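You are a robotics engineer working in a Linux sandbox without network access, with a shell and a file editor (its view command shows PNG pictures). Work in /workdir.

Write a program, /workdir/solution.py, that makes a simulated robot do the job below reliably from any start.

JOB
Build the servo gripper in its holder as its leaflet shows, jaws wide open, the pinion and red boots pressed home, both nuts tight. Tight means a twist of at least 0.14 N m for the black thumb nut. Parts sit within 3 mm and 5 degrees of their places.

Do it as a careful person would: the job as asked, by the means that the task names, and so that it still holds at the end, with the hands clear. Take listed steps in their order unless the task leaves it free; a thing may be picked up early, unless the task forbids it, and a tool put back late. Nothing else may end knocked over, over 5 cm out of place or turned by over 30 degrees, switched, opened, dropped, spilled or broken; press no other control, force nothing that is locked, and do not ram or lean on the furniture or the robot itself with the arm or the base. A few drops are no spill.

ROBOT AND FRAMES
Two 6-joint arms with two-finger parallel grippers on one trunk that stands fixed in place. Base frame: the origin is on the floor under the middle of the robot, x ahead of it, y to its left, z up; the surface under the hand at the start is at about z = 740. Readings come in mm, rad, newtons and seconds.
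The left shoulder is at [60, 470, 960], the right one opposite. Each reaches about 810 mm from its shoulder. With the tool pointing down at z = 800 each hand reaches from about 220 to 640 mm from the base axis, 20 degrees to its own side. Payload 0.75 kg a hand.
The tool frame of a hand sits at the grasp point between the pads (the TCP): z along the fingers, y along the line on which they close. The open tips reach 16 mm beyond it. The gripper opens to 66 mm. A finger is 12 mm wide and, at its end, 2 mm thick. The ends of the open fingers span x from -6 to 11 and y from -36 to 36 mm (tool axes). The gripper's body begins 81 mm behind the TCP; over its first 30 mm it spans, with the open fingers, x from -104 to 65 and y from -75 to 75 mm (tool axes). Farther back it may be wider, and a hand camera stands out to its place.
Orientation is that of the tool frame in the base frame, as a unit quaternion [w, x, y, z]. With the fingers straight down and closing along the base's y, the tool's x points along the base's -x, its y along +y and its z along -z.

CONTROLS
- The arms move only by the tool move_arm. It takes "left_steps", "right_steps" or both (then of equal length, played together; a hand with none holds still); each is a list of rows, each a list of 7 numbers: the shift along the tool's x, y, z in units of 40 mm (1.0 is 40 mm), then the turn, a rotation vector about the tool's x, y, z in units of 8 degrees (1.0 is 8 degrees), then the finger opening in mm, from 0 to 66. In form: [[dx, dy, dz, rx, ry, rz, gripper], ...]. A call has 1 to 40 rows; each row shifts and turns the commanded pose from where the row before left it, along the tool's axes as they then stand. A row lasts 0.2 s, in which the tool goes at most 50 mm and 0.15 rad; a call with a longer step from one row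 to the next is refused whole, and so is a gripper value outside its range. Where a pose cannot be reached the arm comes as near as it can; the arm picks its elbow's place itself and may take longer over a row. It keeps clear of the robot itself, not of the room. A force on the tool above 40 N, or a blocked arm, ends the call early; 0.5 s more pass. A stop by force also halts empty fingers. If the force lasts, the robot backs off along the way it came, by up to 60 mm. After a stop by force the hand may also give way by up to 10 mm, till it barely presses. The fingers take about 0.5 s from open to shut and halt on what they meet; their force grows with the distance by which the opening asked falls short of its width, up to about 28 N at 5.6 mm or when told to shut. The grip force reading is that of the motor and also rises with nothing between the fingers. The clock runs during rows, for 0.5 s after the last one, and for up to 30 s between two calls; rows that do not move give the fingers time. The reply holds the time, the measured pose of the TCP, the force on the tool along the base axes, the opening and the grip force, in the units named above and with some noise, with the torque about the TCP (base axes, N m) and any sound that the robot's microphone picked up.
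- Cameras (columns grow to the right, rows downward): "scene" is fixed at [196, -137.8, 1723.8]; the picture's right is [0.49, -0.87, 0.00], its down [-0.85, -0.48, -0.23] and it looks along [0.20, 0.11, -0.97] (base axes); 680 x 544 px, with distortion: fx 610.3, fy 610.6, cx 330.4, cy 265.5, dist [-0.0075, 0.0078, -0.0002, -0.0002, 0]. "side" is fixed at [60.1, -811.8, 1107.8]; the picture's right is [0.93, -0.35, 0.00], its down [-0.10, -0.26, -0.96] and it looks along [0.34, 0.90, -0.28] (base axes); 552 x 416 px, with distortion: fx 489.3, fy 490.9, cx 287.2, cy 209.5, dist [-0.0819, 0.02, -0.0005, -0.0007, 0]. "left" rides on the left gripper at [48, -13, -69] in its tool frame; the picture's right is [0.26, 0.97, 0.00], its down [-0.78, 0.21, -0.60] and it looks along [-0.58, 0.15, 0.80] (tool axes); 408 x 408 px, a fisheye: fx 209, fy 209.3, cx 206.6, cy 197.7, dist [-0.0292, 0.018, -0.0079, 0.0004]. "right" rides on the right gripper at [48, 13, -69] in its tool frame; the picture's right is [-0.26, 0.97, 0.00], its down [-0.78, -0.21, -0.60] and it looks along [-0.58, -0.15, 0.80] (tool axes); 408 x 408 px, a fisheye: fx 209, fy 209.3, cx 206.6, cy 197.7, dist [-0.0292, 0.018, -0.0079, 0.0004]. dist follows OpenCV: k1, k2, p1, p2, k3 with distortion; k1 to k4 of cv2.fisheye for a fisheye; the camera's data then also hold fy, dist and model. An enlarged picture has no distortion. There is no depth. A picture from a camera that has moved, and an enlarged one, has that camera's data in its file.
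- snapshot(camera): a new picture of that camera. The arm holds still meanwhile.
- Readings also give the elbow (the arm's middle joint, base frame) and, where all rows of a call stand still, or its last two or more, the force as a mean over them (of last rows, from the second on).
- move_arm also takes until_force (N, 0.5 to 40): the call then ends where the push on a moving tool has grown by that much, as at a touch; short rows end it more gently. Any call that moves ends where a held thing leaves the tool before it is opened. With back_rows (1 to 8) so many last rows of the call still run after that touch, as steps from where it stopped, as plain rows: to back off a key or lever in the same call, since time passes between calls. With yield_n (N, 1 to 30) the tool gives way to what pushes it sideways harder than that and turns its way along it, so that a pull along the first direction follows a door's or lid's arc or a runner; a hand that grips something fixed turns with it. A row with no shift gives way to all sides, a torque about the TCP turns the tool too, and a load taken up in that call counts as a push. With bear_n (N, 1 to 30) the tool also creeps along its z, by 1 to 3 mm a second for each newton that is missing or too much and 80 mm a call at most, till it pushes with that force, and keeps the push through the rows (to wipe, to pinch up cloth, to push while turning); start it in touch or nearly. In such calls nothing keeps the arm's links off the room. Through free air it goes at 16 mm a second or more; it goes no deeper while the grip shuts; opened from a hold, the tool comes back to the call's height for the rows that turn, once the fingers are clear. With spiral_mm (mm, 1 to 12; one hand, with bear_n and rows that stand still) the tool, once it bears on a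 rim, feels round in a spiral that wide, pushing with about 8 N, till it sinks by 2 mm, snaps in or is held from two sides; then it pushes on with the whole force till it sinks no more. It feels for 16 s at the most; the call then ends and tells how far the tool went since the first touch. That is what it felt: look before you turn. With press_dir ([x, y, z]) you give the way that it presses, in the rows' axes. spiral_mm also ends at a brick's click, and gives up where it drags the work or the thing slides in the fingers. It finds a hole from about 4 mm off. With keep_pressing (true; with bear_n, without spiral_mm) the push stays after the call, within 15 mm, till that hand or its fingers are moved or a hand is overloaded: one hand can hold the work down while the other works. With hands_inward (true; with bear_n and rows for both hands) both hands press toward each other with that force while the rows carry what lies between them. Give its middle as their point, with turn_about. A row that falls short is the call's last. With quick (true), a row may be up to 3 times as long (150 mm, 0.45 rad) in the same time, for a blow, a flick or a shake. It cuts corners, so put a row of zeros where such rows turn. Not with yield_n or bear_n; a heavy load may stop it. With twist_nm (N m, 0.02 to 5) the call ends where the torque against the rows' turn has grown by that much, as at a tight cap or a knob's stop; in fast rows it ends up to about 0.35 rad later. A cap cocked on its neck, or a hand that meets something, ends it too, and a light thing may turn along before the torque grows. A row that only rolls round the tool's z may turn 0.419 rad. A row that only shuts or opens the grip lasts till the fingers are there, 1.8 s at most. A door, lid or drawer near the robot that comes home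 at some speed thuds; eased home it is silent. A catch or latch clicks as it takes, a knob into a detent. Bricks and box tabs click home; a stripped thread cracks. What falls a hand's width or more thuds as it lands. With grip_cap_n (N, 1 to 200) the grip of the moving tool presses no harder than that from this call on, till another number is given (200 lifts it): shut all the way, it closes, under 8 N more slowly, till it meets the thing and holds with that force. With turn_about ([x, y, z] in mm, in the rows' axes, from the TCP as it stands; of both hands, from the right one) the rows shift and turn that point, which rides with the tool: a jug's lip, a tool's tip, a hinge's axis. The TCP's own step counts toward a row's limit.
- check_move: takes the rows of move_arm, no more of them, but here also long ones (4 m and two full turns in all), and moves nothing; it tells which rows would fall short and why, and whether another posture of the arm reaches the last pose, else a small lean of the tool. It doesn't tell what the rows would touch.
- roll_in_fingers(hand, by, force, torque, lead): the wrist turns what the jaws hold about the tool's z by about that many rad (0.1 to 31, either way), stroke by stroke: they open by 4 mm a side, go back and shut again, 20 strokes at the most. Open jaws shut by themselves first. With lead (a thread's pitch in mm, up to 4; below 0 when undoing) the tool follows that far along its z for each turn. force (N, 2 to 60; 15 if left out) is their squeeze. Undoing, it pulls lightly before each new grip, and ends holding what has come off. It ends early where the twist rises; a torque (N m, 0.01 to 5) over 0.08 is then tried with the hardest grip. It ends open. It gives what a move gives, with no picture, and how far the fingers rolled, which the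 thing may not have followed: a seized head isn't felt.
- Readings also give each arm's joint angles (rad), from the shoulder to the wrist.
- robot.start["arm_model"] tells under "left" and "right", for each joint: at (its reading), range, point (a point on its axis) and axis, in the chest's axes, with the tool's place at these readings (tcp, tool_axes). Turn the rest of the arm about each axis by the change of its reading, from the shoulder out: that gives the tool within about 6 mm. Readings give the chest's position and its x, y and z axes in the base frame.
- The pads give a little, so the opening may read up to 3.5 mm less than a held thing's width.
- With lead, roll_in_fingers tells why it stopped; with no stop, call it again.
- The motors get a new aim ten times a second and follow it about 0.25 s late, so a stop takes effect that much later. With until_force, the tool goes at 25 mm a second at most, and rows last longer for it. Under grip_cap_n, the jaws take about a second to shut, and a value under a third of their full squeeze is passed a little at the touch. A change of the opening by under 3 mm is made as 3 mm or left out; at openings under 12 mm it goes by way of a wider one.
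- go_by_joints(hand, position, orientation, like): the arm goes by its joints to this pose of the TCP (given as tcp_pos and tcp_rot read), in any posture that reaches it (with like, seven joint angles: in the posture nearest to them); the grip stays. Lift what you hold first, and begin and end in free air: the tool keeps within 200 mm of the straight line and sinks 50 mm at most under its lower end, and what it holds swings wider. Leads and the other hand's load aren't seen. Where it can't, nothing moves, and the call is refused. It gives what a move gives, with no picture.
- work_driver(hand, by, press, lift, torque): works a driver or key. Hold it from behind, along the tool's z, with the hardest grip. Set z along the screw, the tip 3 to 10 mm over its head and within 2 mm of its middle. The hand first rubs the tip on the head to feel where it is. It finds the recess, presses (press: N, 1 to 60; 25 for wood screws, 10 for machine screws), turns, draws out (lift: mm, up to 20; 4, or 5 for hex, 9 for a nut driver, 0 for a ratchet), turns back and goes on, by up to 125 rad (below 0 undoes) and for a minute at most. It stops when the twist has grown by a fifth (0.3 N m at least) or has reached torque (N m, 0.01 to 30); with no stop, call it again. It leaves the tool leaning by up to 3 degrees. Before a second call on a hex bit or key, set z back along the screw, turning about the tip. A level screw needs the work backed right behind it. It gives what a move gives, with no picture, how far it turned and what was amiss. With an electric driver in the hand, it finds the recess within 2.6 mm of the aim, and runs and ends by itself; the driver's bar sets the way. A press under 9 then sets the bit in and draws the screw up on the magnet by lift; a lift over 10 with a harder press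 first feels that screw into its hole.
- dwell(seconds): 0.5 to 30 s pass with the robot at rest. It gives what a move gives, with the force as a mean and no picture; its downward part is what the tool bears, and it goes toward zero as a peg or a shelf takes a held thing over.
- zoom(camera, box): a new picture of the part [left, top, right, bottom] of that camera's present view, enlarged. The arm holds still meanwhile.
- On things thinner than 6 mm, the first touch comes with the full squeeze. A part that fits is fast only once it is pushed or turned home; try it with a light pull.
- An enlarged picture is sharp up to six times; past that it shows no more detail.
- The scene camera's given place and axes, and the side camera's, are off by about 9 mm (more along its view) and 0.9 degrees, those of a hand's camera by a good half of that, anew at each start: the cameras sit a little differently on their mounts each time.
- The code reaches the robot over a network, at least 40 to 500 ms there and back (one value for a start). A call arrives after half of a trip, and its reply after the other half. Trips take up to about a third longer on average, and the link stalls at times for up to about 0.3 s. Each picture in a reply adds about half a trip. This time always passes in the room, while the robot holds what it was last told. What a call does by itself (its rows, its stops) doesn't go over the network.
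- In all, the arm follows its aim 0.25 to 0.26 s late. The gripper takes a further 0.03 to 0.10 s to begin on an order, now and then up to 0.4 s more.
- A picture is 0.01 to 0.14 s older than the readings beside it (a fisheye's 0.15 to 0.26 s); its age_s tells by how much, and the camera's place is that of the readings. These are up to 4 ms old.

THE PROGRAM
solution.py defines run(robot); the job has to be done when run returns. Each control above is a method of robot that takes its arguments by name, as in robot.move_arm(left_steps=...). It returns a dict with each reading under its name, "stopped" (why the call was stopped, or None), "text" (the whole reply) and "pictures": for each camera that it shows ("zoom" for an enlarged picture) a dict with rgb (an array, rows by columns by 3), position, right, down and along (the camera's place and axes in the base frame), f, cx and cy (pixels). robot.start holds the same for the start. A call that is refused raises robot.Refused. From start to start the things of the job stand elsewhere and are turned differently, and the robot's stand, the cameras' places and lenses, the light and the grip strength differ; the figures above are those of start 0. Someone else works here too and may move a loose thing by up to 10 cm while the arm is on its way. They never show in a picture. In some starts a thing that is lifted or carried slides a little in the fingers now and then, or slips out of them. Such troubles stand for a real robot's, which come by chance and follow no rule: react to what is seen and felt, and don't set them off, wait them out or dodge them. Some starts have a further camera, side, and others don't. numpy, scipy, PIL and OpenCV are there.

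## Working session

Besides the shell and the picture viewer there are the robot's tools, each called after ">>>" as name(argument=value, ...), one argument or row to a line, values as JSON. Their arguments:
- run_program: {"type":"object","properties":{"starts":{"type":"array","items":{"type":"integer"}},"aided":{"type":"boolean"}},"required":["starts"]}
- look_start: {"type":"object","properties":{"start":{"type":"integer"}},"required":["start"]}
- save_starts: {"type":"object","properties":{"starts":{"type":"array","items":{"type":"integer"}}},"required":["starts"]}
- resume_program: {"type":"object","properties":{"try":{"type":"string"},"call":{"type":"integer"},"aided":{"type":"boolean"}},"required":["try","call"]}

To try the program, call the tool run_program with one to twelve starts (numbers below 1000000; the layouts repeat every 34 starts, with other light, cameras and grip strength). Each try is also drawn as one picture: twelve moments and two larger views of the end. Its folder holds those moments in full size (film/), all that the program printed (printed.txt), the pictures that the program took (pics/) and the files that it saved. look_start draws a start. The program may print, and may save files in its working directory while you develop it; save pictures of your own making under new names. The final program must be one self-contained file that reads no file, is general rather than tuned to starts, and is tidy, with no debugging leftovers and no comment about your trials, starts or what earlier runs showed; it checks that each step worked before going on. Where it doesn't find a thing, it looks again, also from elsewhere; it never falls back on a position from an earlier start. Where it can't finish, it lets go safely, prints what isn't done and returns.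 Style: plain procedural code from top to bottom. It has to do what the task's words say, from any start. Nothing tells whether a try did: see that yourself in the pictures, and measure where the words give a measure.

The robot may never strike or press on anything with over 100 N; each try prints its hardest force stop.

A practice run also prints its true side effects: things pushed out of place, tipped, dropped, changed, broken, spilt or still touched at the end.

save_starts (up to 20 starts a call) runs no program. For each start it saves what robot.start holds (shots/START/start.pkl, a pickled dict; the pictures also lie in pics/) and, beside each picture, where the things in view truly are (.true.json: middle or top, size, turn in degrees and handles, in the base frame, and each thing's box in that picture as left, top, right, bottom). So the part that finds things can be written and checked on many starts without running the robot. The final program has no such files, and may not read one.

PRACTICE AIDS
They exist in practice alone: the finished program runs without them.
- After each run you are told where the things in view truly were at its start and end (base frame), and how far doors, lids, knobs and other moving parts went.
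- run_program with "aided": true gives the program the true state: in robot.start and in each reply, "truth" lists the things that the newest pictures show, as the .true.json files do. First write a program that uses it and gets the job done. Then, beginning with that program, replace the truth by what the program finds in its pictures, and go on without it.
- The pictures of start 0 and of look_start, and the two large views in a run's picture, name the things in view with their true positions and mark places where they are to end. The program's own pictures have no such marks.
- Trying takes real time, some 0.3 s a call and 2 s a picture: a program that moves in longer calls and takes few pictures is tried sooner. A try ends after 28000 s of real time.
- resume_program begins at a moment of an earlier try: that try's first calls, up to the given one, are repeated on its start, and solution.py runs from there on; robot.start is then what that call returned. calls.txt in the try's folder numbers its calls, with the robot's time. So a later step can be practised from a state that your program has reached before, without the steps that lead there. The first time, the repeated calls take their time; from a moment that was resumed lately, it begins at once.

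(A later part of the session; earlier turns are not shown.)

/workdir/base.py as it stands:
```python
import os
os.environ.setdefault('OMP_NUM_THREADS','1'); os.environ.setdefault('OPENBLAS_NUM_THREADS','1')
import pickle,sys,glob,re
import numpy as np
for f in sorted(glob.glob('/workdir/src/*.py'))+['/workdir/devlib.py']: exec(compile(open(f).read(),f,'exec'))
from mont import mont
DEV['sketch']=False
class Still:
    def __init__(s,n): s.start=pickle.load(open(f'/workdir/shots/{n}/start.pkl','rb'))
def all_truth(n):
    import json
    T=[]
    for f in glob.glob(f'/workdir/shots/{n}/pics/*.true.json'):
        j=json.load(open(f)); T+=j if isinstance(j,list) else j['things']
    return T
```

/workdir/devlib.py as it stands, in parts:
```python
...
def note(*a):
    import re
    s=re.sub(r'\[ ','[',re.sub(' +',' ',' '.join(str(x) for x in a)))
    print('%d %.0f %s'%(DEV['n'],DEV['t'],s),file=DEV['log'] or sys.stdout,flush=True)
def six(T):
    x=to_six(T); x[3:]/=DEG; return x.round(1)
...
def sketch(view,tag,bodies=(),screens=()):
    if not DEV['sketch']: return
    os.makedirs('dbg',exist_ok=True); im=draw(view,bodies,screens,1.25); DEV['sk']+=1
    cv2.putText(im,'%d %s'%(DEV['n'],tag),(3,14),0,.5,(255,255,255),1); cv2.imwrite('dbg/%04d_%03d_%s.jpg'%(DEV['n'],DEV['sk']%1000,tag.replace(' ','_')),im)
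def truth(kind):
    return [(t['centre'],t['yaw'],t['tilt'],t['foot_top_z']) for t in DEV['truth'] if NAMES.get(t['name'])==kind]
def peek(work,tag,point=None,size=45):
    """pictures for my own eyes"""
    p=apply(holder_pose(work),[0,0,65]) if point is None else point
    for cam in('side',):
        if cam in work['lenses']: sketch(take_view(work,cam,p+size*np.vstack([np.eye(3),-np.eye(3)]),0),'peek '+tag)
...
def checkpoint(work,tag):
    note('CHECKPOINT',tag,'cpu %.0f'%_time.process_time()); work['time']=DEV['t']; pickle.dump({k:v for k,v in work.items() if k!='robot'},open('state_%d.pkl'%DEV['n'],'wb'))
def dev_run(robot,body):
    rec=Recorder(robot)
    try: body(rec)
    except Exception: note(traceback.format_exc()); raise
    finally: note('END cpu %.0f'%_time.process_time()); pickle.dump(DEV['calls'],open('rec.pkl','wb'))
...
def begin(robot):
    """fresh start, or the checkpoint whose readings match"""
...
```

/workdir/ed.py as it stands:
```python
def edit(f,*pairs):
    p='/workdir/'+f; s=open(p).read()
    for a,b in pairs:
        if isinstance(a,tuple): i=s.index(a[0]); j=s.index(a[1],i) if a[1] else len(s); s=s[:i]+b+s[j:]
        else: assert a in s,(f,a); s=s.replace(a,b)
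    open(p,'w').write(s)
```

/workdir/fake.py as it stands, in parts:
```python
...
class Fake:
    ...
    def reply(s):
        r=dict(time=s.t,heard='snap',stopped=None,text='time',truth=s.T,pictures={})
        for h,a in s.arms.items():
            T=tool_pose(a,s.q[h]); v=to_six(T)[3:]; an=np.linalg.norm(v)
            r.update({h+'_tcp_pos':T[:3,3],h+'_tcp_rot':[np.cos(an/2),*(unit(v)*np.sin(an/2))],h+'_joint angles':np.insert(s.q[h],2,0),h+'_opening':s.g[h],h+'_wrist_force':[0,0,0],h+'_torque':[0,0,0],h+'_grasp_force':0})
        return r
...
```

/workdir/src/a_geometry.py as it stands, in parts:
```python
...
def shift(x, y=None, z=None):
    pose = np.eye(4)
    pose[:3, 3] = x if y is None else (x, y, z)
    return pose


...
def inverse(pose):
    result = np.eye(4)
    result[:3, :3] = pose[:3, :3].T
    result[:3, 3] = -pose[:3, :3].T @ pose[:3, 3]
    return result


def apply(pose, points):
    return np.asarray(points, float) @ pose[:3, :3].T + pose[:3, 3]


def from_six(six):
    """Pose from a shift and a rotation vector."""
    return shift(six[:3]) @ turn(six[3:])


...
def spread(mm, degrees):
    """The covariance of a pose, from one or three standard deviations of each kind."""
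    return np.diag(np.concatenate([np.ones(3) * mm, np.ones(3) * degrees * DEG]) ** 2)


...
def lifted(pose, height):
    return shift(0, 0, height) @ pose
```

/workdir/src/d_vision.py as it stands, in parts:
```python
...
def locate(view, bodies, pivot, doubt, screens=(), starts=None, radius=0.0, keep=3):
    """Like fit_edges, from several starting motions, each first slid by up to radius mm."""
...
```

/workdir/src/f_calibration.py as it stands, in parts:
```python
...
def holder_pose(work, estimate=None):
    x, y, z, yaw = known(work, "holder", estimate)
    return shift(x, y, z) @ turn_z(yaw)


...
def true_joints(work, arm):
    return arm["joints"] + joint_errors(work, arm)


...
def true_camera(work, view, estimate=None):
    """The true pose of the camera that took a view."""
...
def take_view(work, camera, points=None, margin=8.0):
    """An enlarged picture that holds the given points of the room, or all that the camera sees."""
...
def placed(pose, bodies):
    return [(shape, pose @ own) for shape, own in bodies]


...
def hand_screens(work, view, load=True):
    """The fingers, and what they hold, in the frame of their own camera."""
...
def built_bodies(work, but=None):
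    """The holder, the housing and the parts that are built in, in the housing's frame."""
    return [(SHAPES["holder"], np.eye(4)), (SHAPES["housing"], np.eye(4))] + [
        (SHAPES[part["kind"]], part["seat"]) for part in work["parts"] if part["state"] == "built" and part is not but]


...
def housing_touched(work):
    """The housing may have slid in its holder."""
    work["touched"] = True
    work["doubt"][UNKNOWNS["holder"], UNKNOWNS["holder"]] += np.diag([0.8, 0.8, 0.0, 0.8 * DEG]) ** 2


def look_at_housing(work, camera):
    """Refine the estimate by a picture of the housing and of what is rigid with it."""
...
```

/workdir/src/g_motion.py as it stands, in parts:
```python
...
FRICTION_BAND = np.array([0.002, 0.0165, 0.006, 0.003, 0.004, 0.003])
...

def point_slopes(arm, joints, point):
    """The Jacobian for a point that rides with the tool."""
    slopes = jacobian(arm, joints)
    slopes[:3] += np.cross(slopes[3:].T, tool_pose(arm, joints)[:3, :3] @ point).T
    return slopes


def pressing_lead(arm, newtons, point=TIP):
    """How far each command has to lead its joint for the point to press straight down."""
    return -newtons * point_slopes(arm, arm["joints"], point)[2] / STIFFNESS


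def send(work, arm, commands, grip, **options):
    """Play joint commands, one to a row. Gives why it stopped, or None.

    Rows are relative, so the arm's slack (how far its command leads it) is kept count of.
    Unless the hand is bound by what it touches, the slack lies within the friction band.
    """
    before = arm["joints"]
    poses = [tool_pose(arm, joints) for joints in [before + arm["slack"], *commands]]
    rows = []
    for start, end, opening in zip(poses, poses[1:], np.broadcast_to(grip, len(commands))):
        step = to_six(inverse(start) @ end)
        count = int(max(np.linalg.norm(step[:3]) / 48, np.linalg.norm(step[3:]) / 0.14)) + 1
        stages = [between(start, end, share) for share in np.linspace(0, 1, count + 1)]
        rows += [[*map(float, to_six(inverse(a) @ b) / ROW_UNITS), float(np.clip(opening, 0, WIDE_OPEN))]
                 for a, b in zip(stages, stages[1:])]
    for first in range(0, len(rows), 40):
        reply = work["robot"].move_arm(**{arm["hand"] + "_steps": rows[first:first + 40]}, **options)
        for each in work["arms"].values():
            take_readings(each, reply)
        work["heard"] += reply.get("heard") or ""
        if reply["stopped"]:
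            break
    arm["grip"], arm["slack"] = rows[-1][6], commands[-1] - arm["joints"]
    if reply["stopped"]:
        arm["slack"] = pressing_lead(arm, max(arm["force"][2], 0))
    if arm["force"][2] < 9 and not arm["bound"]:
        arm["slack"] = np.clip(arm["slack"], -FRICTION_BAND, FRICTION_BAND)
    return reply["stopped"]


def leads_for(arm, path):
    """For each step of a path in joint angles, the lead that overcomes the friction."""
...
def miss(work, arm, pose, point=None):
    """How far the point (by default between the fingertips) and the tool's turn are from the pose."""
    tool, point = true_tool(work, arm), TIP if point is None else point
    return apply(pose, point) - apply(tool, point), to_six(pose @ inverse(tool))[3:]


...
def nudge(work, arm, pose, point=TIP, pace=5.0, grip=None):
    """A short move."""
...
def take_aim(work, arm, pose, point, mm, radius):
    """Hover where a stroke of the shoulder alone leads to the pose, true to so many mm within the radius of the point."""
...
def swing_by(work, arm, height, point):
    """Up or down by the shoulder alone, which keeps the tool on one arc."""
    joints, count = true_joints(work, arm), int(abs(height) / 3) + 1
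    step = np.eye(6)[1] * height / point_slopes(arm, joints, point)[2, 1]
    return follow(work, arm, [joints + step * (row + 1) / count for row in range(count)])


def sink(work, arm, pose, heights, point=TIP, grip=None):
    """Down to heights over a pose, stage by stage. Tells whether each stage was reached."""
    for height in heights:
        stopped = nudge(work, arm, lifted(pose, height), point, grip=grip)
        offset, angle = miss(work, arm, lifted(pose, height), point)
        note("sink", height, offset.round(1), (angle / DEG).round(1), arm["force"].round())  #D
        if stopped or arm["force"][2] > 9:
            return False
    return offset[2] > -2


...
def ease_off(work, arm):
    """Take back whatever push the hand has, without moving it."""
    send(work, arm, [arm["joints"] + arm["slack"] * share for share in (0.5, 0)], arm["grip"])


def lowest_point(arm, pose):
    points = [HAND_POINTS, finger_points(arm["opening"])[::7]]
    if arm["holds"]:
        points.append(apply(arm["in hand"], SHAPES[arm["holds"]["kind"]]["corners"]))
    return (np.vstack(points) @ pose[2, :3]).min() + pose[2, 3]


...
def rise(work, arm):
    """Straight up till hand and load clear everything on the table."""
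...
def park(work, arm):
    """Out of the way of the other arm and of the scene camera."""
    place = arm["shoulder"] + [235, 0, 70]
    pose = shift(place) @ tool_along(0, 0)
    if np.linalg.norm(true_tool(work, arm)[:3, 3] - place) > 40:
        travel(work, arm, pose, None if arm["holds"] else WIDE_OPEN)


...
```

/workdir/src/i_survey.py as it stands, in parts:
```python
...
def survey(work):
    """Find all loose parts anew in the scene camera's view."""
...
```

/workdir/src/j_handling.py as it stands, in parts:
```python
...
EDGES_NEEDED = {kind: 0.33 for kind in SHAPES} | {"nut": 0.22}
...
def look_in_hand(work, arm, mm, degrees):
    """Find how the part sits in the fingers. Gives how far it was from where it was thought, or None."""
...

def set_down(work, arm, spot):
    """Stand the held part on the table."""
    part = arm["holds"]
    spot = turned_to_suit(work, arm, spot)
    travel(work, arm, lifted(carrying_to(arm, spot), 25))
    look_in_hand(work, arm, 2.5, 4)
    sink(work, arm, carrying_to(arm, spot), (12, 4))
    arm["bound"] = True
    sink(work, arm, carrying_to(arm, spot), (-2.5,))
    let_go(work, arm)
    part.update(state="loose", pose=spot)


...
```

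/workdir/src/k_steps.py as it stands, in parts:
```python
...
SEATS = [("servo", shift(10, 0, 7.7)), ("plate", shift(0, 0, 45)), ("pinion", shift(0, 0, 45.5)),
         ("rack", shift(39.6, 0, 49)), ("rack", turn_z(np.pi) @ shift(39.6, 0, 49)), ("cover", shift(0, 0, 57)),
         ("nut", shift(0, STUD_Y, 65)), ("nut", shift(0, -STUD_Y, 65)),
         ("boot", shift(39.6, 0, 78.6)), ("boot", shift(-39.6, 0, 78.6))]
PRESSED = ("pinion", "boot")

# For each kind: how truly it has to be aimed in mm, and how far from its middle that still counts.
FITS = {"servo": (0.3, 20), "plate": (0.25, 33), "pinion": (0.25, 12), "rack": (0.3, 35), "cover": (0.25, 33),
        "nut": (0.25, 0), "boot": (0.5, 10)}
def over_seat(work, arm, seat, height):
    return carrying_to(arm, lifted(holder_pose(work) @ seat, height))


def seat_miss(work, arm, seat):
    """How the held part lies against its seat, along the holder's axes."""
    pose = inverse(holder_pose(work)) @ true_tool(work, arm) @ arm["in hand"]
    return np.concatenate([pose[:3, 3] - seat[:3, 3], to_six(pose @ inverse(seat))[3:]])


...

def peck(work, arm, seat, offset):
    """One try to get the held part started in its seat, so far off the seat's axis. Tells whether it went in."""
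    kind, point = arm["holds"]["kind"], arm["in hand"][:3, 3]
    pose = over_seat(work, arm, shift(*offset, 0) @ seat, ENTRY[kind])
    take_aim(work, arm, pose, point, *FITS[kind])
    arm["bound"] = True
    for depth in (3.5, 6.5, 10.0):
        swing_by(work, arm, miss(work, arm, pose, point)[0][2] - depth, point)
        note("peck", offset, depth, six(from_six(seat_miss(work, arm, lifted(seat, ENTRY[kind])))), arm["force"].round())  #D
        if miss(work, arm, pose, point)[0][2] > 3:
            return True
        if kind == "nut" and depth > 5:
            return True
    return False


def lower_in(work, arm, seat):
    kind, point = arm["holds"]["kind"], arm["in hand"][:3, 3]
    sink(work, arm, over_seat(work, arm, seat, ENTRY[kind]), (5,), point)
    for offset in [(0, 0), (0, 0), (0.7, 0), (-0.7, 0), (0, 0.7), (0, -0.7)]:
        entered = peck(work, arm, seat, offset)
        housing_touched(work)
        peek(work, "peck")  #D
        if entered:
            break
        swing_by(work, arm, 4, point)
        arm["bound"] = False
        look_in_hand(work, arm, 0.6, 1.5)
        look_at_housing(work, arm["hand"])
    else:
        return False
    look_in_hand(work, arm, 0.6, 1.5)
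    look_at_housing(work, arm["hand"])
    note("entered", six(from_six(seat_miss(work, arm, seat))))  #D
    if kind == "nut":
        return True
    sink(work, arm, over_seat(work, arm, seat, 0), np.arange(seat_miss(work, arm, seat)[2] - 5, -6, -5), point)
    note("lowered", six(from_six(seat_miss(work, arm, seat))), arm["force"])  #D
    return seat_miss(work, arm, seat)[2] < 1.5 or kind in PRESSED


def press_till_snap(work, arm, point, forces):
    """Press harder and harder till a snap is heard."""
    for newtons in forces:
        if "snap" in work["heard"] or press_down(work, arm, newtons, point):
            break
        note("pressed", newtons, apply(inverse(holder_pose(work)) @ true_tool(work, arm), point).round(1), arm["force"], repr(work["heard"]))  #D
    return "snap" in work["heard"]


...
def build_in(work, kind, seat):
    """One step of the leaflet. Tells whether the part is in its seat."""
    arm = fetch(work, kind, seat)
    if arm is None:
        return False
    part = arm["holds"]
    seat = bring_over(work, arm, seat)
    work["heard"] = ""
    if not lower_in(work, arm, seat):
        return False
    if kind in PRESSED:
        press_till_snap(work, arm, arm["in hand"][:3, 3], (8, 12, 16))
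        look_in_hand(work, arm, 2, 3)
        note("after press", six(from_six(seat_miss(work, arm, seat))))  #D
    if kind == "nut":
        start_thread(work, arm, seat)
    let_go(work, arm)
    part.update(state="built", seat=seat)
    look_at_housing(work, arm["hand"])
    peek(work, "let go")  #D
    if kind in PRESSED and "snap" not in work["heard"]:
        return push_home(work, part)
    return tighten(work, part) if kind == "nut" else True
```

View /workdir/runs/025_start9/film.png

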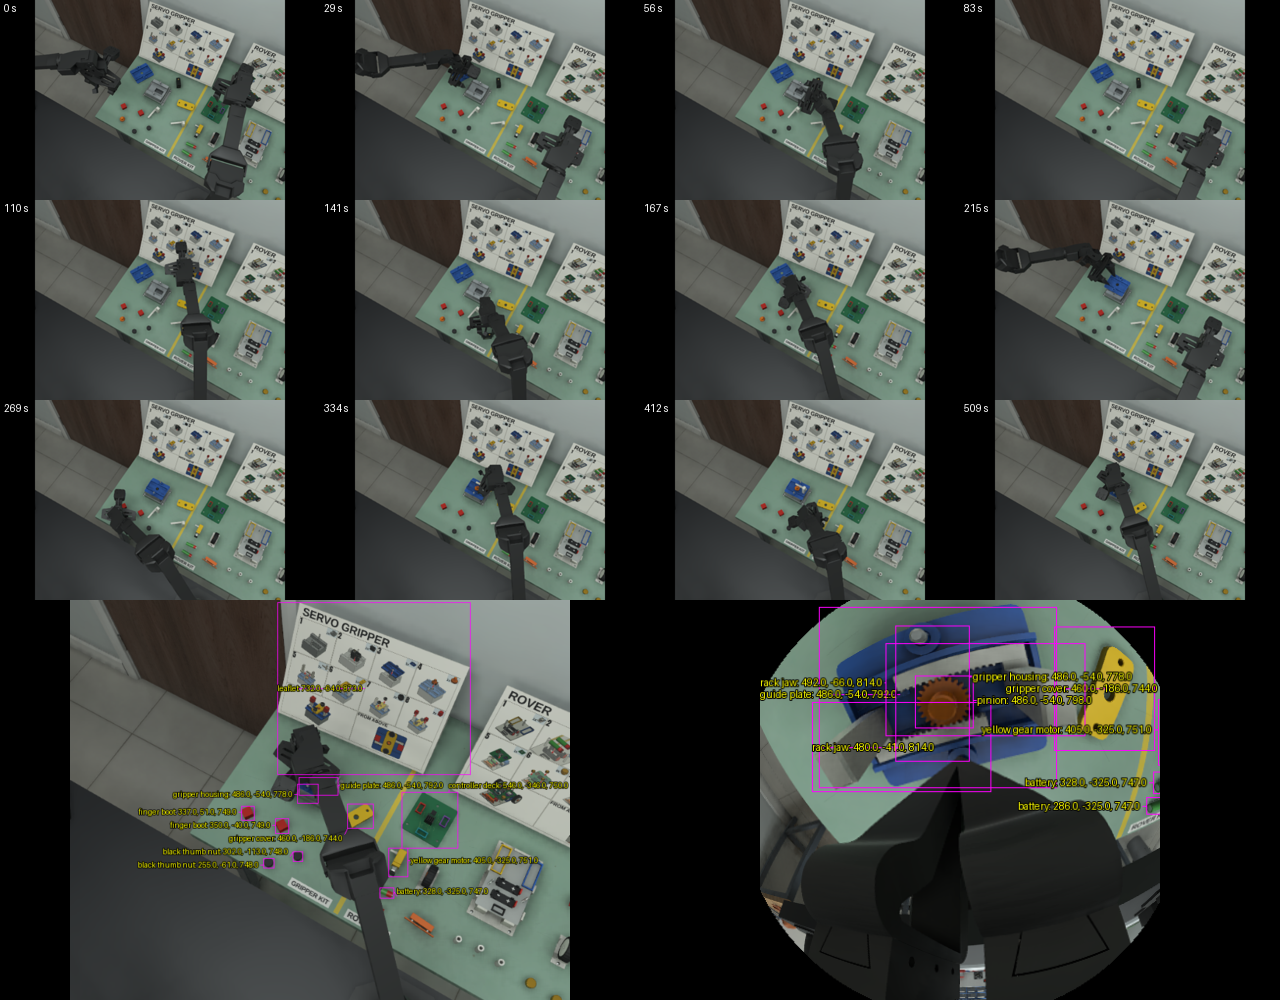

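```bash
cd /workdir; cat > /tmp/e1.py <<'EOF'
from ed import edit
edit('src/g_motion.py',
 ('''def point_slopes(arm''','''class Slipped(Exception):
    """The part has left the fingers."""


def point_slopes(arm'''),
 ('''        arm["slack"] = np.clip(arm["slack"], -FRICTION_BAND, FRICTION_BAND)
    return''','''        arm["slack"] = np.clip(arm["slack"], -FRICTION_BAND, FRICTION_BAND)
    if arm["holds"] and arm["grip"] == 0 and (arm["opening"] < arm["width"] / 2 or "left the tool" in (reply["stopped"] or "")):
        raise Slipped
    return'''),
 ('''def sink(work''','''def rub(work, arm, pose, point, radius, newtons=3.0):
    """Bear down lightly and circle in on the pose. The shoulder only presses; the other joints steer."""
    joints, steers = true_joints(work, arm), np.array([1, 0, 1, 1, 1, 1])
    scale = np.array([1, 1, 3, 30, 30, 10 + radius])
    slopes = point_slopes(arm, joints, point) * steers * scale[:, None]
    offset, angle = miss(work, arm, pose, point)
    path = [arm["joints"]]
    for row in range(24):
        circling = 2.2 * (1 - row / 23) * np.array([np.cos(1.1 * row), np.sin(1.1 * row)])
        wanted = np.array([*(offset[:2] + circling), 0, 0, 0, angle[2]]) * scale
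        path.append(arm["joints"] + np.linalg.solve(slopes.T @ slopes + 300 * np.eye(6), slopes.T @ wanted))
    leads = np.where(steers, leads_for(arm, np.array(path)), FRICTION_BAND) + pressing_lead(arm, newtons, point)
    return send(work, arm, path[1:] + leads, arm["grip"])


def sink(work'''))
edit('src/k_steps.py',
 (('def peck','def press_till_snap'),'''def peck(work, arm, seat, offset):
    """One try to get the held part started in its seat, so far off the seat's axis. Tells whether it went in."""
    kind, point = arm["holds"]["kind"], arm["in hand"][:3, 3]
    pose = over_seat(work, arm, shift(*offset, 0) @ seat, ENTRY[kind])
    take_aim(work, arm, pose, point, *FITS[kind])
    arm["bound"] = True
    for depth in (3.5, 6.0, None):
        if depth:
            swing_by(work, arm, miss(work, arm, pose, point)[0][2] - depth, point)
        else:
            rub(work, arm, pose, point, FITS[kind][1])
        note("peck", offset, depth, six(from_six(seat_miss(work, arm, lifted(seat, ENTRY[kind])))), arm["force"].round())  #D
        if miss(work, arm, pose, point)[0][2] > (3.3 if kind == "pinion" else 4.2):
            return True
    return kind == "nut"


def slide_down(work, arm, seat):
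    """Lower a part that has gone in for as far as it slides. Gives its height over the seat."""
    kind, point = arm["holds"]["kind"], arm["in hand"][:3, 3]
    height, stalls = seat_miss(work, arm, seat)[2], 0
    while height > 0.3 and stalls < 3:
        before = height
        nudge(work, arm, over_seat(work, arm, seat, max(height - 6, -3.5)), point)
        height = seat_miss(work, arm, seat)[2]
        note("slid", six(from_six(seat_miss(work, arm, seat))), arm["force"].round())  #D
        if before - height < 1.5 and height < 2.5:
            break
        if before - height < 1.5:
            rub(work, arm, over_seat(work, arm, seat, 0), point, FITS[kind][1], 4.0)
            height, stalls = seat_miss(work, arm, seat)[2], stalls + 1
            note("rubbed", six(from_six(seat_miss(work, arm, seat))), arm["force"].round())  #D
    return height


def lower_in(work, arm, seat):
    """Get the held part into its seat. Tells whether it went down far enough."""
    kind, point = arm["holds"]["kind"], arm["in hand"][:3, 3]
    for offset in OFFSETS:
        sink(work, arm, over_seat(work, arm, seat, ENTRY[kind]), (5,), point)
        entered = peck(work, arm, seat, offset)
        housing_touched(work)
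        peek(work, "peck")  #D
        if entered:
            look_in_hand(work, arm, 0.6, 1.5)
            look_at_housing(work, arm["hand"])
            if kind == "nut" or slide_down(work, arm, seat) < (8 if kind == "boot" else 3):
                return True
        ease_off(work, arm)
        height = seat_miss(work, arm, seat)[2]
        for up in np.arange(height + 6, ENTRY[kind], 6):
            nudge(work, arm, over_seat(work, arm, seat, up), point)
        swing_by(work, arm, ENTRY[kind] + 5 - seat_miss(work, arm, seat)[2], point)
        arm["bound"] = False
        look_in_hand(work, arm, 1.0, 3)
        look_at_housing(work, arm["hand"])
    return False


def look_at_built(work, camera, part):
    """How a part that was built in lies against its seat, or None if it is not seen there."""
    shape, pose = SHAPES[part["kind"]], holder_pose(work) @ part["seat"]
    view = take_view(work, camera, apply(pose, shape["corners"]), 8)
    to_camera = inverse(true_camera(work, view))
    screens = hand_screens(work, view) + placed(to_camera @ holder_pose(work), built_bodies(work, but=part))
    fit = locate(view, [(shape, to_camera @ pose)], to_camera @ pose, spread([2, 1.2, 2], 2), screens, radius=5)
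    note("built", part["kind"], "found %.2f n %d" % (fit["found"], fit["count"]), six(from_six(fit["six"])))  #D
    sketch(view, "built", [(shape, fit["motion"] @ to_camera @ pose)], screens)  #D
    return fit["six"] if fit["found"] > EDGES_NEEDED[part["kind"]] and fit["count"] > 20 else None


'''),
 ('''PRESSED = ("pinion", "boot")
''','''PRESSED = ("pinion", "boot")
OFFSETS = [(0, 0), (0, 0), (0.8, 0), (-0.8, 0), (0, 0.8), (0, -0.8), (1.1, 1.1), (-1.1, -1.1), (1.1, -1.1), (-1.1, 1.1)]
'''),
 ('''    if not lower_in(work, arm, seat):
        return False
''','''    if not lower_in(work, arm, seat @ shift(-1.2 * (kind == "rack"), 0, 0)):
        return False
    if kind == "rack":
        for beyond in (1.5, 3.5):
            nudge(work, arm, over_seat(work, arm, seat @ shift(beyond, 0, 0), -1), arm["in hand"][:3, 3])
            note("opened out", six(from_six(seat_miss(work, arm, seat))), arm["force"].round())  #D
'''),
 ('''    peek(work, "let go")  #D
''','''    look_at_built(work, arm["hand"], part)
    peek(work, "let go")  #D
'''),
 ('''            if arm["holds"]:
                return None
''','''            if arm["holds"]:
                raise Slipped
'''))
edit('src/j_handling.py',
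 ('''def set_down(''','''def give_up_hold(work):
    """After a slip: the part lies somewhere, and the hand goes clear."""
    for arm in work["arms"].values():
        if arm["holds"]:
            arm["holds"].update(state="loose", pose=None)
            arm.update(holds=None, bound=False)
            rise(work, arm)


def set_down('''))
EOF
python /tmp/e1.py
cat > solution.py <<'EOF'
import sys; sys.path.insert(0,'/workdir')
from base import *
import base
def run(robot): dev_run(robot,body)
def body(robot):
    work=base.begin(robot)
    done=sum(p['state']=='built' for p in work['parts'])
    for kind,seat in SEATS[done:]:
        for attempt in range(3):
            try: ok=build_in(work,kind,seat); break
            except Slipped:
                ok=False; give_up_hold(work); survey(work); note('SLIPPED',kind,truth(kind))
                T=[t for t in truth(kind) if t[2]>5 and t[3][0]<745]
                if T and kind!='boot':
                    p=np.array(T[0][0]); sketch(take_view(work,'scene',p+50*np.vstack([np.eye(3),-np.eye(3)]),0),'fallen')
                    if kind!='cover': break
        note('STEP',kind,ok,truth(kind),truth('holder'))
        checkpoint(work,'done '+kind)
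        if not ok: return
    for a in work['arms'].values(): park(work,a)
EOF
timeout 550 python fake.py 14 2>&1 | tail -3; grep 'STEP\|END\|Trace\|Error' /tmp/fake/log.txt | cut -c1-50
```

```text
65 94 STEP servo True [([360.0, 112.0, 761.0], 131
102 133 STEP plate True [([572.0, 236.0, 746.0], -
135 165 STEP pinion True [([593.0, -17.0, 752.0], 
170 206 STEP rack True [([386.0, 210.0, 765.0], 66
206 250 STEP rack True [([386.0, 210.0, 765.0], 66
241 286 STEP cover True [([314.0, -43.0, 744.0], -
291 357 STEP nut True [([403.0, -60.0, 748.0], -95
339 426 STEP nut True [([403.0, -60.0, 748.0], -95
376 467 STEP boot True [([276.0, 82.0, 749.0], 151
435 546 STEP boot True [([276.0, 82.0, 749.0], 151
437 551 END cpu 9
```

>>> run_program(
  starts=[3,14,0,9,1],
  aided=true,
)

```text
start 3: the program ran to its end; ended at 203 s after 228 calls; force stops 0; side effects: none; picture: runs/026_start3/film.png
truly, at the start (base frame, mm): gripper servo middle [372.0, 76.0, 761.0], turned -143.0 degrees; guide plate middle [597.0, -35.0, 746.0], turned -62.0 degrees; gripper cover middle [371.0, 242.0, 744.0], turned 56.0 degrees; rack jaw middle [595.0, 208.0, 765.0], turned -149.0 degrees; rack jaw middle [428.0, -77.0, 765.0], turned -157.0 degrees; pinion middle [314.0, -39.0, 752.0], turned -87.0 degrees; finger boot middle [421.0, 164.0, 749.0], turned -95.0 degrees; black thumb nut middle [304.0, 151.0, 748.0], turned -122.0 degrees; finger boot middle [513.0, 234.0, 749.0], turned 177.0 degrees; black thumb nut middle [452.0, 77.0, 748.0], turned 27.0 degrees; battery middle [336.0, -175.0, 747.0], turned -93.0 degrees; battery middle [378.0, -175.0, 747.0], turned -86.0 degrees; yellow gear motor middle [455.0, -175.0, 751.0], turned -90.0 degrees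; rover wheel middle [456.0, -255.0, 771.0], turned 0.0 degrees; bumper middle [353.0, -285.0, 749.0], turned -96.0 degrees; gripper housing middle [535.0, 95.0, 778.0], turned -90.0 degrees
truly, at the end (base frame, mm): gripper servo middle [535.0, 85.0, 769.0], turned -90.0 degrees; guide plate middle [597.0, -35.0, 746.0], turned -62.0 degrees; gripper cover middle [371.0, 242.0, 744.0], turned 56.0 degrees; rack jaw middle [595.0, 208.0, 765.0], turned -149.0 degrees; rack jaw middle [428.0, -77.0, 765.0], turned -157.0 degrees; pinion middle [314.0, -39.0, 752.0], turned -87.0 degrees; finger boot middle [421.0, 164.0, 749.0], turned -95.0 degrees; black thumb nut middle [304.0, 151.0, 748.0], turned -122.0 degrees; finger boot middle [513.0, 234.0, 749.0], turned 177.0 degrees; black thumb nut middle [452.0, 77.0, 748.0], turned 27.0 degrees; spacer sleeve middle [360.0, -470.0, 754.0], turned 90.0 degrees; spacer sleeve middle [366.0, -420.0, 754.0], turned 90.0 degrees; spacer sleeve middle [360.0, -370.0, 754.0], turned 90.0 degrees; bumper middle [353.0, -285.0, 749.0], turned -96.0 degrees; rover chassis middle [530.0, -420.0, 780.0], turned -90.0 degrees; rover wheel middle [456.0, -255.0, 771.0], turned 0.0 degrees

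start 14: the program ran to its end; ended at 1259 s after 872 calls; force stops 0; side effects: none; picture: runs/026_start14/film.png
truly, at the start (base frame, mm): gripper servo middle [360.0, 112.0, 761.0], turned 131.0 degrees; guide plate middle [572.0, 236.0, 746.0], turned -72.0 degrees; gripper cover middle [314.0, -43.0, 744.0], turned -63.0 degrees; rack jaw middle [386.0, 210.0, 765.0], turned 66.0 degrees; rack jaw middle [309.0, 242.0, 765.0], turned -158.0 degrees; pinion middle [593.0, -17.0, 752.0], turned -53.0 degrees; finger boot middle [276.0, 82.0, 749.0], turned 151.0 degrees; black thumb nut middle [403.0, -60.0, 748.0], turned -95.0 degrees; finger boot middle [529.0, -28.0, 749.0], turned 174.0 degrees; black thumb nut middle [304.0, 183.0, 748.0], turned -126.0 degrees; battery middle [286.0, -175.0, 747.0], turned -93.0 degrees; battery middle [328.0, -175.0, 747.0], turned -86.0 degrees; yellow gear motor middle [405.0, -175.0, 751.0], turned -90.0 degrees; rover wheel middle [406.0, -255.0, 771.0], turned 0.0 degrees; bumper middle [303.0, -285.0, 749.0], turned -96.0 degrees; gripper housing middle [485.0, 95.0, 778.0], turned -90.0 degrees
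truly, at the end (base frame, mm): gripper servo middle [486.0, 86.0, 769.0], turned -90.0 degrees; guide plate middle [486.0, 95.0, 792.0], turned -90.0 degrees; gripper cover middle [485.0, 95.0, 802.0], turned 90.0 degrees; rack jaw middle [480.0, 107.0, 814.0], turned 89.0 degrees; rack jaw middle [492.0, 84.0, 814.0], turned -89.0 degrees; pinion middle [486.0, 96.0, 798.0], turned -16.0 degrees; finger boot middle [277.0, 84.0, 749.0], turned -176.0 degrees; black thumb nut middle [452.0, 95.0, 814.0], turned -55.0 degrees; finger boot middle [529.0, -28.0, 749.0], turned 174.0 degrees; black thumb nut middle [518.0, 95.0, 814.0], turned 136.0 degrees; spacer sleeve middle [310.0, -470.0, 754.0], turned 90.0 degrees; spacer sleeve middle [316.0, -420.0, 754.0], turned 90.0 degrees; spacer sleeve middle [310.0, -370.0, 754.0], turned 90.0 degrees; rover chassis middle [480.0, -420.0, 780.0], turned -90.0 degrees; bumper middle [303.0, -285.0, 749.0], turned -96.0 degrees; rover wheel middle [406.0, -255.0, 771.0], turned 0.0 degrees

start 0: the program ran to its end; ended at 473 s after 326 calls; force stops 0; side effects: claw pinion is still touched; picture: runs/026_start0/film.png
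truly, at the start (base frame, mm): gripper servo middle [381.0, 93.0, 761.0], turned -78.0 degrees; guide plate middle [519.0, 86.0, 746.0], turned 10.0 degrees; gripper cover middle [408.0, -231.0, 744.0], turned 125.0 degrees; rack jaw middle [321.0, -243.0, 765.0], turned -106.0 degrees; rack jaw middle [290.0, 56.0, 765.0], turned -135.0 degrees; pinion middle [393.0, -153.0, 752.0], turned -139.0 degrees; finger boot middle [578.0, -190.0, 749.0], turned 178.0 degrees; black thumb nut middle [414.0, -97.0, 748.0], turned -86.0 degrees; finger boot middle [503.0, -173.0, 749.0], turned 71.0 degrees; black thumb nut middle [594.0, -50.0, 748.0], turned -105.0 degrees; yellow gear motor middle [405.0, -325.0, 751.0], turned -90.0 degrees; battery middle [328.0, -325.0, 747.0], turned -86.0 degrees; battery middle [286.0, -325.0, 747.0], turned -93.0 degrees; rover wheel middle [406.0, -405.0, 771.0], turned 0.0 degrees; gripper housing middle [485.0, -55.0, 778.0], turned -90.0 degrees; bumper middle [303.0, -435.0, 749.0], turned -96.0 degrees
truly, at the end (base frame, mm): gripper servo middle [485.0, -66.0, 769.0], turned -90.0 degrees; guide plate middle [486.0, -55.0, 792.0], turned -90.0 degrees; gripper cover middle [408.0, -231.0, 744.0], turned 125.0 degrees; rack jaw middle [321.0, -243.0, 765.0], turned -106.0 degrees; rack jaw middle [290.0, 56.0, 765.0], turned -135.0 degrees; pinion middle [491.0, -53.0, 803.0], turned -104.0 degrees; finger boot middle [578.0, -190.0, 749.0], turned 178.0 degrees; black thumb nut middle [414.0, -97.0, 748.0], turned -86.0 degrees; finger boot middle [503.0, -173.0, 749.0], turned 71.0 degrees; black thumb nut middle [594.0, -50.0, 748.0], turned -105.0 degrees; gripper housing middle [485.0, -55.0, 778.0], turned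 -90.0 degrees; leaflet middle [741.0, -65.0, 873.0], turned -90.0 degrees; yellow gear motor middle [405.0, -325.0, 751.0], turned -90.0 degrees; controller deck middle [546.0, -346.0, 750.0], turned -93.0 degrees; battery middle [328.0, -325.0, 747.0], turned -86.0 degrees; battery middle [286.0, -325.0, 747.0], turned -93.0 degrees

start 9: the program ran to its end; ended at 132 s after 78 calls; force stops 0; side effects: none; picture: runs/026_start9/film.png
truly, at the start (base frame, mm): gripper servo middle [579.0, -124.0, 761.0], turned -145.0 degrees; guide plate middle [544.0, 72.0, 746.0], turned 151.0 degrees; gripper cover middle [495.0, -210.0, 744.0], turned -172.0 degrees; rack jaw middle [375.0, -97.0, 765.0], turned -10.0 degrees; rack jaw middle [386.0, -223.0, 765.0], turned -54.0 degrees; pinion middle [279.0, 22.0, 752.0], turned 161.0 degrees; finger boot middle [350.0, -40.0, 749.0], turned -122.0 degrees; black thumb nut middle [302.0, -113.0, 748.0], turned 18.0 degrees; finger boot middle [337.0, 51.0, 749.0], turned 146.0 degrees; black thumb nut middle [255.0, -61.0, 748.0], turned 167.0 degrees; rover wheel middle [406.0, -405.0, 771.0], turned 0.0 degrees; yellow gear motor middle [405.0, -325.0, 751.0], turned -90.0 degrees; controller deck middle [546.0, -346.0, 750.0], turned -93.0 degrees; battery middle [328.0, -325.0, 747.0], turned -86.0 degrees; rover chassis middle [480.0, -570.0, 780.0], turned -90.0 degrees; bumper middle [303.0, -435.0, 749.0], turned -96.0 degrees
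truly, at the end (base frame, mm): gripper servo middle [515.0, -158.0, 765.0], turned -142.0 degrees; guide plate middle [544.0, 72.0, 746.0], turned 151.0 degrees; gripper cover middle [494.0, -212.0, 744.0], turned -169.0 degrees; rack jaw middle [375.0, -97.0, 765.0], turned -10.0 degrees; rack jaw middle [386.0, -223.0, 765.0], turned -54.0 degrees; pinion middle [279.0, 22.0, 752.0], turned 161.0 degrees; finger boot middle [350.0, -40.0, 749.0], turned -122.0 degrees; black thumb nut middle [302.0, -113.0, 748.0], turned 18.0 degrees; finger boot middle [337.0, 51.0, 749.0], turned 146.0 degrees; black thumb nut middle [255.0, -61.0, 748.0], turned 167.0 degrees; spacer sleeve middle [310.0, -520.0, 754.0], turned 90.0 degrees; bumper middle [303.0, -435.0, 749.0], turned -96.0 degrees; rover wheel middle [406.0, -405.0, 771.0], turned 0.0 degrees; spacer sleeve middle [316.0, -570.0, 754.0], turned 90.0 degrees; spacer sleeve middle [310.0, -620.0, 754.0], turned 90.0 degrees; battery middle [286.0, -325.0, 747.0], turned -93.0 degrees

start 1: the program ran to its end; ended at 510 s after 361 calls; force stops 0; side effects: none; picture: runs/026_start1/film.png
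truly, at the start (base frame, mm): gripper servo middle [393.0, -128.0, 761.0], turned -44.0 degrees; guide plate middle [536.0, 136.0, 746.0], turned -98.0 degrees; gripper cover middle [528.0, -142.0, 744.0], turned -18.0 degrees; rack jaw middle [572.0, 13.0, 765.0], turned -103.0 degrees; rack jaw middle [288.0, 150.0, 765.0], turned -150.0 degrees; pinion middle [453.0, -147.0, 752.0], turned -161.0 degrees; finger boot middle [596.0, -90.0, 749.0], turned -62.0 degrees; black thumb nut middle [292.0, -197.0, 748.0], turned -3.0 degrees; finger boot middle [274.0, -40.0, 749.0], turned -42.0 degrees; black thumb nut middle [268.0, -138.0, 748.0], turned 146.0 degrees; yellow gear motor middle [405.0, -275.0, 751.0], turned -90.0 degrees; battery middle [328.0, -275.0, 747.0], turned -86.0 degrees; battery middle [286.0, -275.0, 747.0], turned -93.0 degrees; rover wheel middle [406.0, -355.0, 771.0], turned 0.0 degrees; bumper middle [303.0, -385.0, 749.0], turned -96.0 degrees; controller deck middle [546.0, -296.0, 750.0], turned -93.0 degrees
truly, at the end (base frame, mm): gripper servo middle [486.0, -15.0, 769.0], turned -90.0 degrees; guide plate middle [486.0, -5.0, 792.0], turned -90.0 degrees; gripper cover middle [528.0, -142.0, 744.0], turned -18.0 degrees; rack jaw middle [572.0, 13.0, 765.0], turned -103.0 degrees; rack jaw middle [288.0, 150.0, 765.0], turned -150.0 degrees; pinion middle [486.0, -5.0, 798.0], turned 163.0 degrees; finger boot middle [596.0, -90.0, 749.0], turned -62.0 degrees; black thumb nut middle [292.0, -197.0, 748.0], turned -3.0 degrees; finger boot middle [274.0, -40.0, 749.0], turned -42.0 degrees; black thumb nut middle [268.0, -138.0, 748.0], turned 146.0 degrees; spacer sleeve middle [310.0, -470.0, 754.0], turned 90.0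 degrees; spacer sleeve middle [316.0, -520.0, 754.0], turned 90.0 degrees; bumper middle [303.0, -385.0, 749.0], turned -96.0 degrees; spacer sleeve middle [310.0, -570.0, 754.0], turned 90.0 degrees; rover wheel middle [406.0, -355.0, 771.0], turned 0.0 degrees; rover chassis middle [480.0, -520.0, 780.0], turned -90.0 degrees
```

```bash
cd /workdir; for d in runs/026_*; do echo == $d; grep 'STEP\|END\|Trace\|Error\|FAILED\|TEXT\|SLIP' $d/log.txt | cut -c1-130; done
```

```text
== runs/026_start0
89 148 STEP servo True [([485.0, -65.0, 769.0], -89.0, 0, [748.0, 790.0])] [([485.0, -55.0, 778.0], -90.0, 0, [744.0, 813.0])]
132 214 STEP plate True [([485.0, -55.0, 792.0], -90.0, 0, [785.0, 798.0])] [([485.0, -55.0, 778.0], -90.0, 0, [744.0, 813.0])]
326 472 STEP pinion False [([491.0, -53.0, 803.0], -104.0, 7, [789.0, 818.0])] [([485.0, -55.0, 778.0], -90.0, 0, [744.0, 813.0])]
326 472 END cpu 32
== runs/026_start1
92 139 STEP servo True [([484.0, -14.0, 769.0], -90.0, 0, [748.0, 790.0])] [([485.0, -5.0, 778.0], -90.0, 0, [744.0, 813.0])]
131 186 STEP plate True [([486.0, -5.0, 792.0], -90.0, 0, [785.0, 798.0])] [([485.0, -5.0, 778.0], -90.0, 0, [744.0, 813.0])]
193 271 TEXT heard: snap
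201 277 STEP pinion True [([486.0, -5.0, 798.0], 163.0, 0, [785.0, 810.0])] [([485.0, -5.0, 778.0], -90.0, 0, [744.0, 813.0])]
204 288 TEXT right hand out of reach, approached as far as the arm can: row 2 (row 2: the arm would meet the robot's body; short b
205 288 TEXT right hand out of reach, approached as far as the arm can: row 1 (row 1: the arm would meet the robot's body; short b
206 290 TEXT right hand out of reach, approached as far as the arm can: row 1 (row 1: the arm would meet the robot's body; short b
207 291 TEXT right hand out of reach, approached as far as the arm can: row 2 (row 2: the arm would meet the robot's body; short b
207 291 PICK FAILED rack [([572.0, 13.0, 765.0], -103.0, 0, [740.0, 790.0]), ([288.0, 150.0, 765.0], -150.0, 0, [740.0, 790.0])]
225 319 TEXT right hand out of reach, approached as far as the arm can: row 35 (row 35: the arm would meet the robot's body; short
227 320 TEXT right hand out of reach, approached as far as the arm can: row 1 (row 1: the arm would meet the robot's body; short b
228 321 TEXT right hand out of reach, approached as far as the arm can: row 1 (row 1: the arm would meet the robot's body; short b
229 322 TEXT right hand out of reach, approached as far as the arm can: row 2 (row 2: the arm would meet the robot's body; short b
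230 323 TEXT right hand out of reach, approached as far as the arm can: row 1 (row 1: the arm would meet the robot's body; short b
230 323 PICK FAILED rack [([572.0, 13.0, 765.0], -103.0, 0, [740.0, 790.0]), ([288.0, 150.0, 765.0], -150.0, 0, [740.0, 790.0])]
248 351 TEXT right hand out of reach, approached as far as the arm can: row 35 (row 35: the arm would meet the robot's body; short
250 353 TEXT right hand out of reach, approached as far as the arm can: row 1 (row 1: the arm would meet the robot's body; short b
251 354 TEXT right hand out of reach, approached as far as the arm can: row 1 (row 1: the arm would meet the robot's body; short b
252 355 TEXT right hand out of reach, approached as far as the arm can: row 1 (row 1: the arm would meet the robot's body; short b
253 356 TEXT right hand out of reach, approached as far as the arm can: row 1 (row 1: the arm would meet the robot's body; short b
253 356 PICK FAILED rack [([572.0, 13.0, 765.0], -103.0, 0, [740.0, 790.0]), ([288.0, 150.0, 765.0], -150.0, 0, [740.0, 790.0])]
271 384 TEXT right hand out of reach, approached as far as the arm can: row 35 (row 35: the arm would meet the robot's body; short
273 386 TEXT right hand out of reach, approached as far as the arm can: row 1 (row 1: the arm would meet the robot's body; short b
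274 388 TEXT right hand out of reach, approached as far as the arm can: row 2 (row 2: the arm would meet the robot's body; short b
275 389 TEXT right hand out of reach, approached as far as the arm can: row 2 (row 2: the arm would meet the robot's body; short b
276 390 TEXT right hand out of reach, approached as far as the arm can: row 2 (row 2: the arm would meet the robot's body; short b
276 390 PICK FAILED rack [([572.0, 13.0, 765.0], -103.0, 0, [740.0, 790.0]), ([288.0, 150.0, 765.0], -150.0, 0, [740.0, 790.0])]
294 418 TEXT right hand out of reach, approached as far as the arm can: row 35 (row 35: the arm would meet the robot's body; short
296 420 TEXT right hand out of reach, approached as far as the arm can: row 1 (row 1: the arm would meet the robot's body; short b
297 421 TEXT right hand out of reach, approached as far as the arm can: row 1 (row 1: the arm would meet the robot's body; short b
298 422 TEXT right hand out of reach, approached as far as the arm can: row 2 (row 2: the arm would meet the robot's body; short b
299 424 TEXT right hand out of reach, approached as far as the arm can: row 2 (row 2: the arm would meet the robot's body; short b
299 424 PICK FAILED rack [([572.0, 13.0, 765.0], -103.0, 0, [740.0, 790.0]), ([288.0, 150.0, 765.0], -150.0, 0, [740.0, 790.0])]
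317 452 TEXT right hand out of reach, approached as far as the arm can: row 35 (row 35: the arm would meet the robot's body; short
319 454 TEXT right hand out of reach, approached as far as the arm can: row 1 (row 1: the arm would meet the robot's body; short b
320 455 TEXT right hand out of reach, approached as far as the arm can: row 1 (row 1: the arm would meet the robot's body; short b
321 456 TEXT right hand out of reach, approached as far as the arm can: row 2 (row 2: the arm would meet the robot's body; short b
322 457 TEXT right hand out of reach, approached as far as the arm can: row 1 (row 1: the arm would meet the robot's body; short b
322 457 PICK FAILED rack [([572.0, 13.0, 765.0], -103.0, 0, [740.0, 790.0]), ([288.0, 150.0, 765.0], -150.0, 0, [740.0, 790.0])]
340 485 TEXT right hand out of reach, approached as far as the arm can: row 35 (row 35: the arm would meet the robot's body; short
342 487 TEXT right hand out of reach, approached as far as the arm can: row 1 (row 1: the arm would meet the robot's body; short b
343 488 TEXT right hand out of reach, approached as far as the arm can: row 2 (row 2: the arm would meet the robot's body; short b
344 489 TEXT right hand out of reach, approached as far as the arm can: row 2 (row 2: the arm would meet the robot's body; short b
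345 490 TEXT right hand out of reach, approached as far as the arm can: row 2 (row 2: the arm would meet the robot's body; short b
345 490 PICK FAILED rack [([572.0, 13.0, 765.0], -103.0, 0, [740.0, 790.0]), ([288.0, 150.0, 765.0], -150.0, 0, [740.0, 790.0])]
361 499 STEP rack False [([572.0, 13.0, 765.0], -103.0, 0, [740.0, 790.0]), ([288.0, 150.0, 765.0], -150.0, 0, [740.0, 790.0])] []
361 499 END cpu 82
== runs/026_start14
90 126 STEP servo True [([485.0, 85.0, 769.0], -90.0, 0, [748.0, 790.0])] [([485.0, 95.0, 778.0], -90.0, 0, [744.0, 813.0])]
98 145 PICK FAILED plate [([572.0, 236.0, 746.0], -73.0, 0, [740.0, 752.0])]
162 207 STEP plate True [([484.0, 96.0, 792.0], -90.0, 0, [785.0, 798.0])] [([485.0, 95.0, 778.0], -90.0, 0, [744.0, 813.0])]
298 354 TEXT heard: snap
306 359 STEP pinion True [([484.0, 94.0, 798.0], -16.0, 0, [785.0, 810.0])] [([485.0, 95.0, 778.0], -90.0, 0, [744.0, 813.0])]
341 395 STEP rack True [([386.0, 210.0, 765.0], 66.0, 0, [740.0, 790.0]), ([492.0, 79.0, 814.0], -89.0, 0, [789.0, 839.0])] [([485
433 488 STEP rack True [([479.0, 110.0, 814.0], 91.0, 0, [789.0, 839.0]), ([491.0, 80.0, 814.0], -89.0, 0, [789.0, 839.0])] [([485
467 526 STEP cover True [([485.0, 95.0, 802.0], 91.0, 0, [798.0, 806.0])] [([485.0, 95.0, 778.0], -90.0, 0, [744.0, 813.0])]
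612 797 STEP nut True [([403.0, -60.0, 748.0], -95.0, 0, [740.0, 756.0]), ([518.0, 95.0, 814.0], 95.0, 0, [806.0, 822.0])] [([485.
753 1057 TEXT stopped in row 1 (left hand): the held thing left the tool; the commanded pose is now the measured one
756 1060 STEP nut True [([452.0, 95.0, 814.0], -55.0, 0, [806.0, 822.0]), ([518.0, 95.0, 814.0], 136.0, 0, [806.0, 822.0])] [([485
766 1075 PICK FAILED boot [([276.0, 81.0, 749.0], 64.0, 90, [740.0, 759.0]), ([529.0, -28.0, 749.0], 174.0, 90, [740.0, 759.0])]
782 1103 PICK FAILED boot [([275.0, 81.0, 749.0], 62.0, 90, [740.0, 759.0]), ([529.0, -28.0, 749.0], 174.0, 90, [740.0, 759.0])]
798 1132 PICK FAILED boot [([276.0, 81.0, 749.0], 61.0, 90, [740.0, 759.0]), ([529.0, -28.0, 749.0], 174.0, 90, [740.0, 759.0])]
815 1161 PICK FAILED boot [([277.0, 82.0, 749.0], 149.0, 90, [740.0, 759.0]), ([529.0, -28.0, 749.0], 174.0, 90, [740.0, 759.0])]
832 1190 PICK FAILED boot [([277.0, 83.0, 749.0], 63.0, 90, [740.0, 759.0]), ([529.0, -28.0, 749.0], 174.0, 90, [740.0, 759.0])]
849 1219 PICK FAILED boot [([277.0, 84.0, 749.0], 153.0, 90, [740.0, 759.0]), ([529.0, -28.0, 749.0], 174.0, 90, [740.0, 759.0])]
865 1248 PICK FAILED boot [([277.0, 84.0, 749.0], -119.0, 90, [740.0, 759.0]), ([529.0, -28.0, 749.0], 174.0, 90, [740.0, 759.0])]
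872 1257 STEP boot False [([277.0, 84.0, 749.0], -176.0, 90, [740.0, 759.0]), ([529.0, -28.0, 749.0], 174.0, 90, [740.0, 759.0])] 
872 1257 END cpu 89
== runs/026_start3
82 114 TEXT stopped in row 2 (left hand): the held thing left the tool; the commanded pose is now the measured one
102 119 SLIPPED servo [([535.0, 85.0, 769.0], -90.0, 0, [748.0, 790.0])]
228 119 STEP servo False [([535.0, 85.0, 769.0], -90.0, 0, [748.0, 790.0])] []
228 119 END cpu 90
== runs/026_start9
59 110 PICK FAILED servo [([579.0, -124.0, 775.0], -145.0, 4, [752.0, 798.0])]
77 116 SLIPPED servo [([515.0, -158.0, 765.0], -142.0, 14, [738.0, 793.0])]
78 116 STEP servo False [([515.0, -158.0, 765.0], -142.0, 14, [738.0, 793.0])] []
78 116 END cpu 30
```

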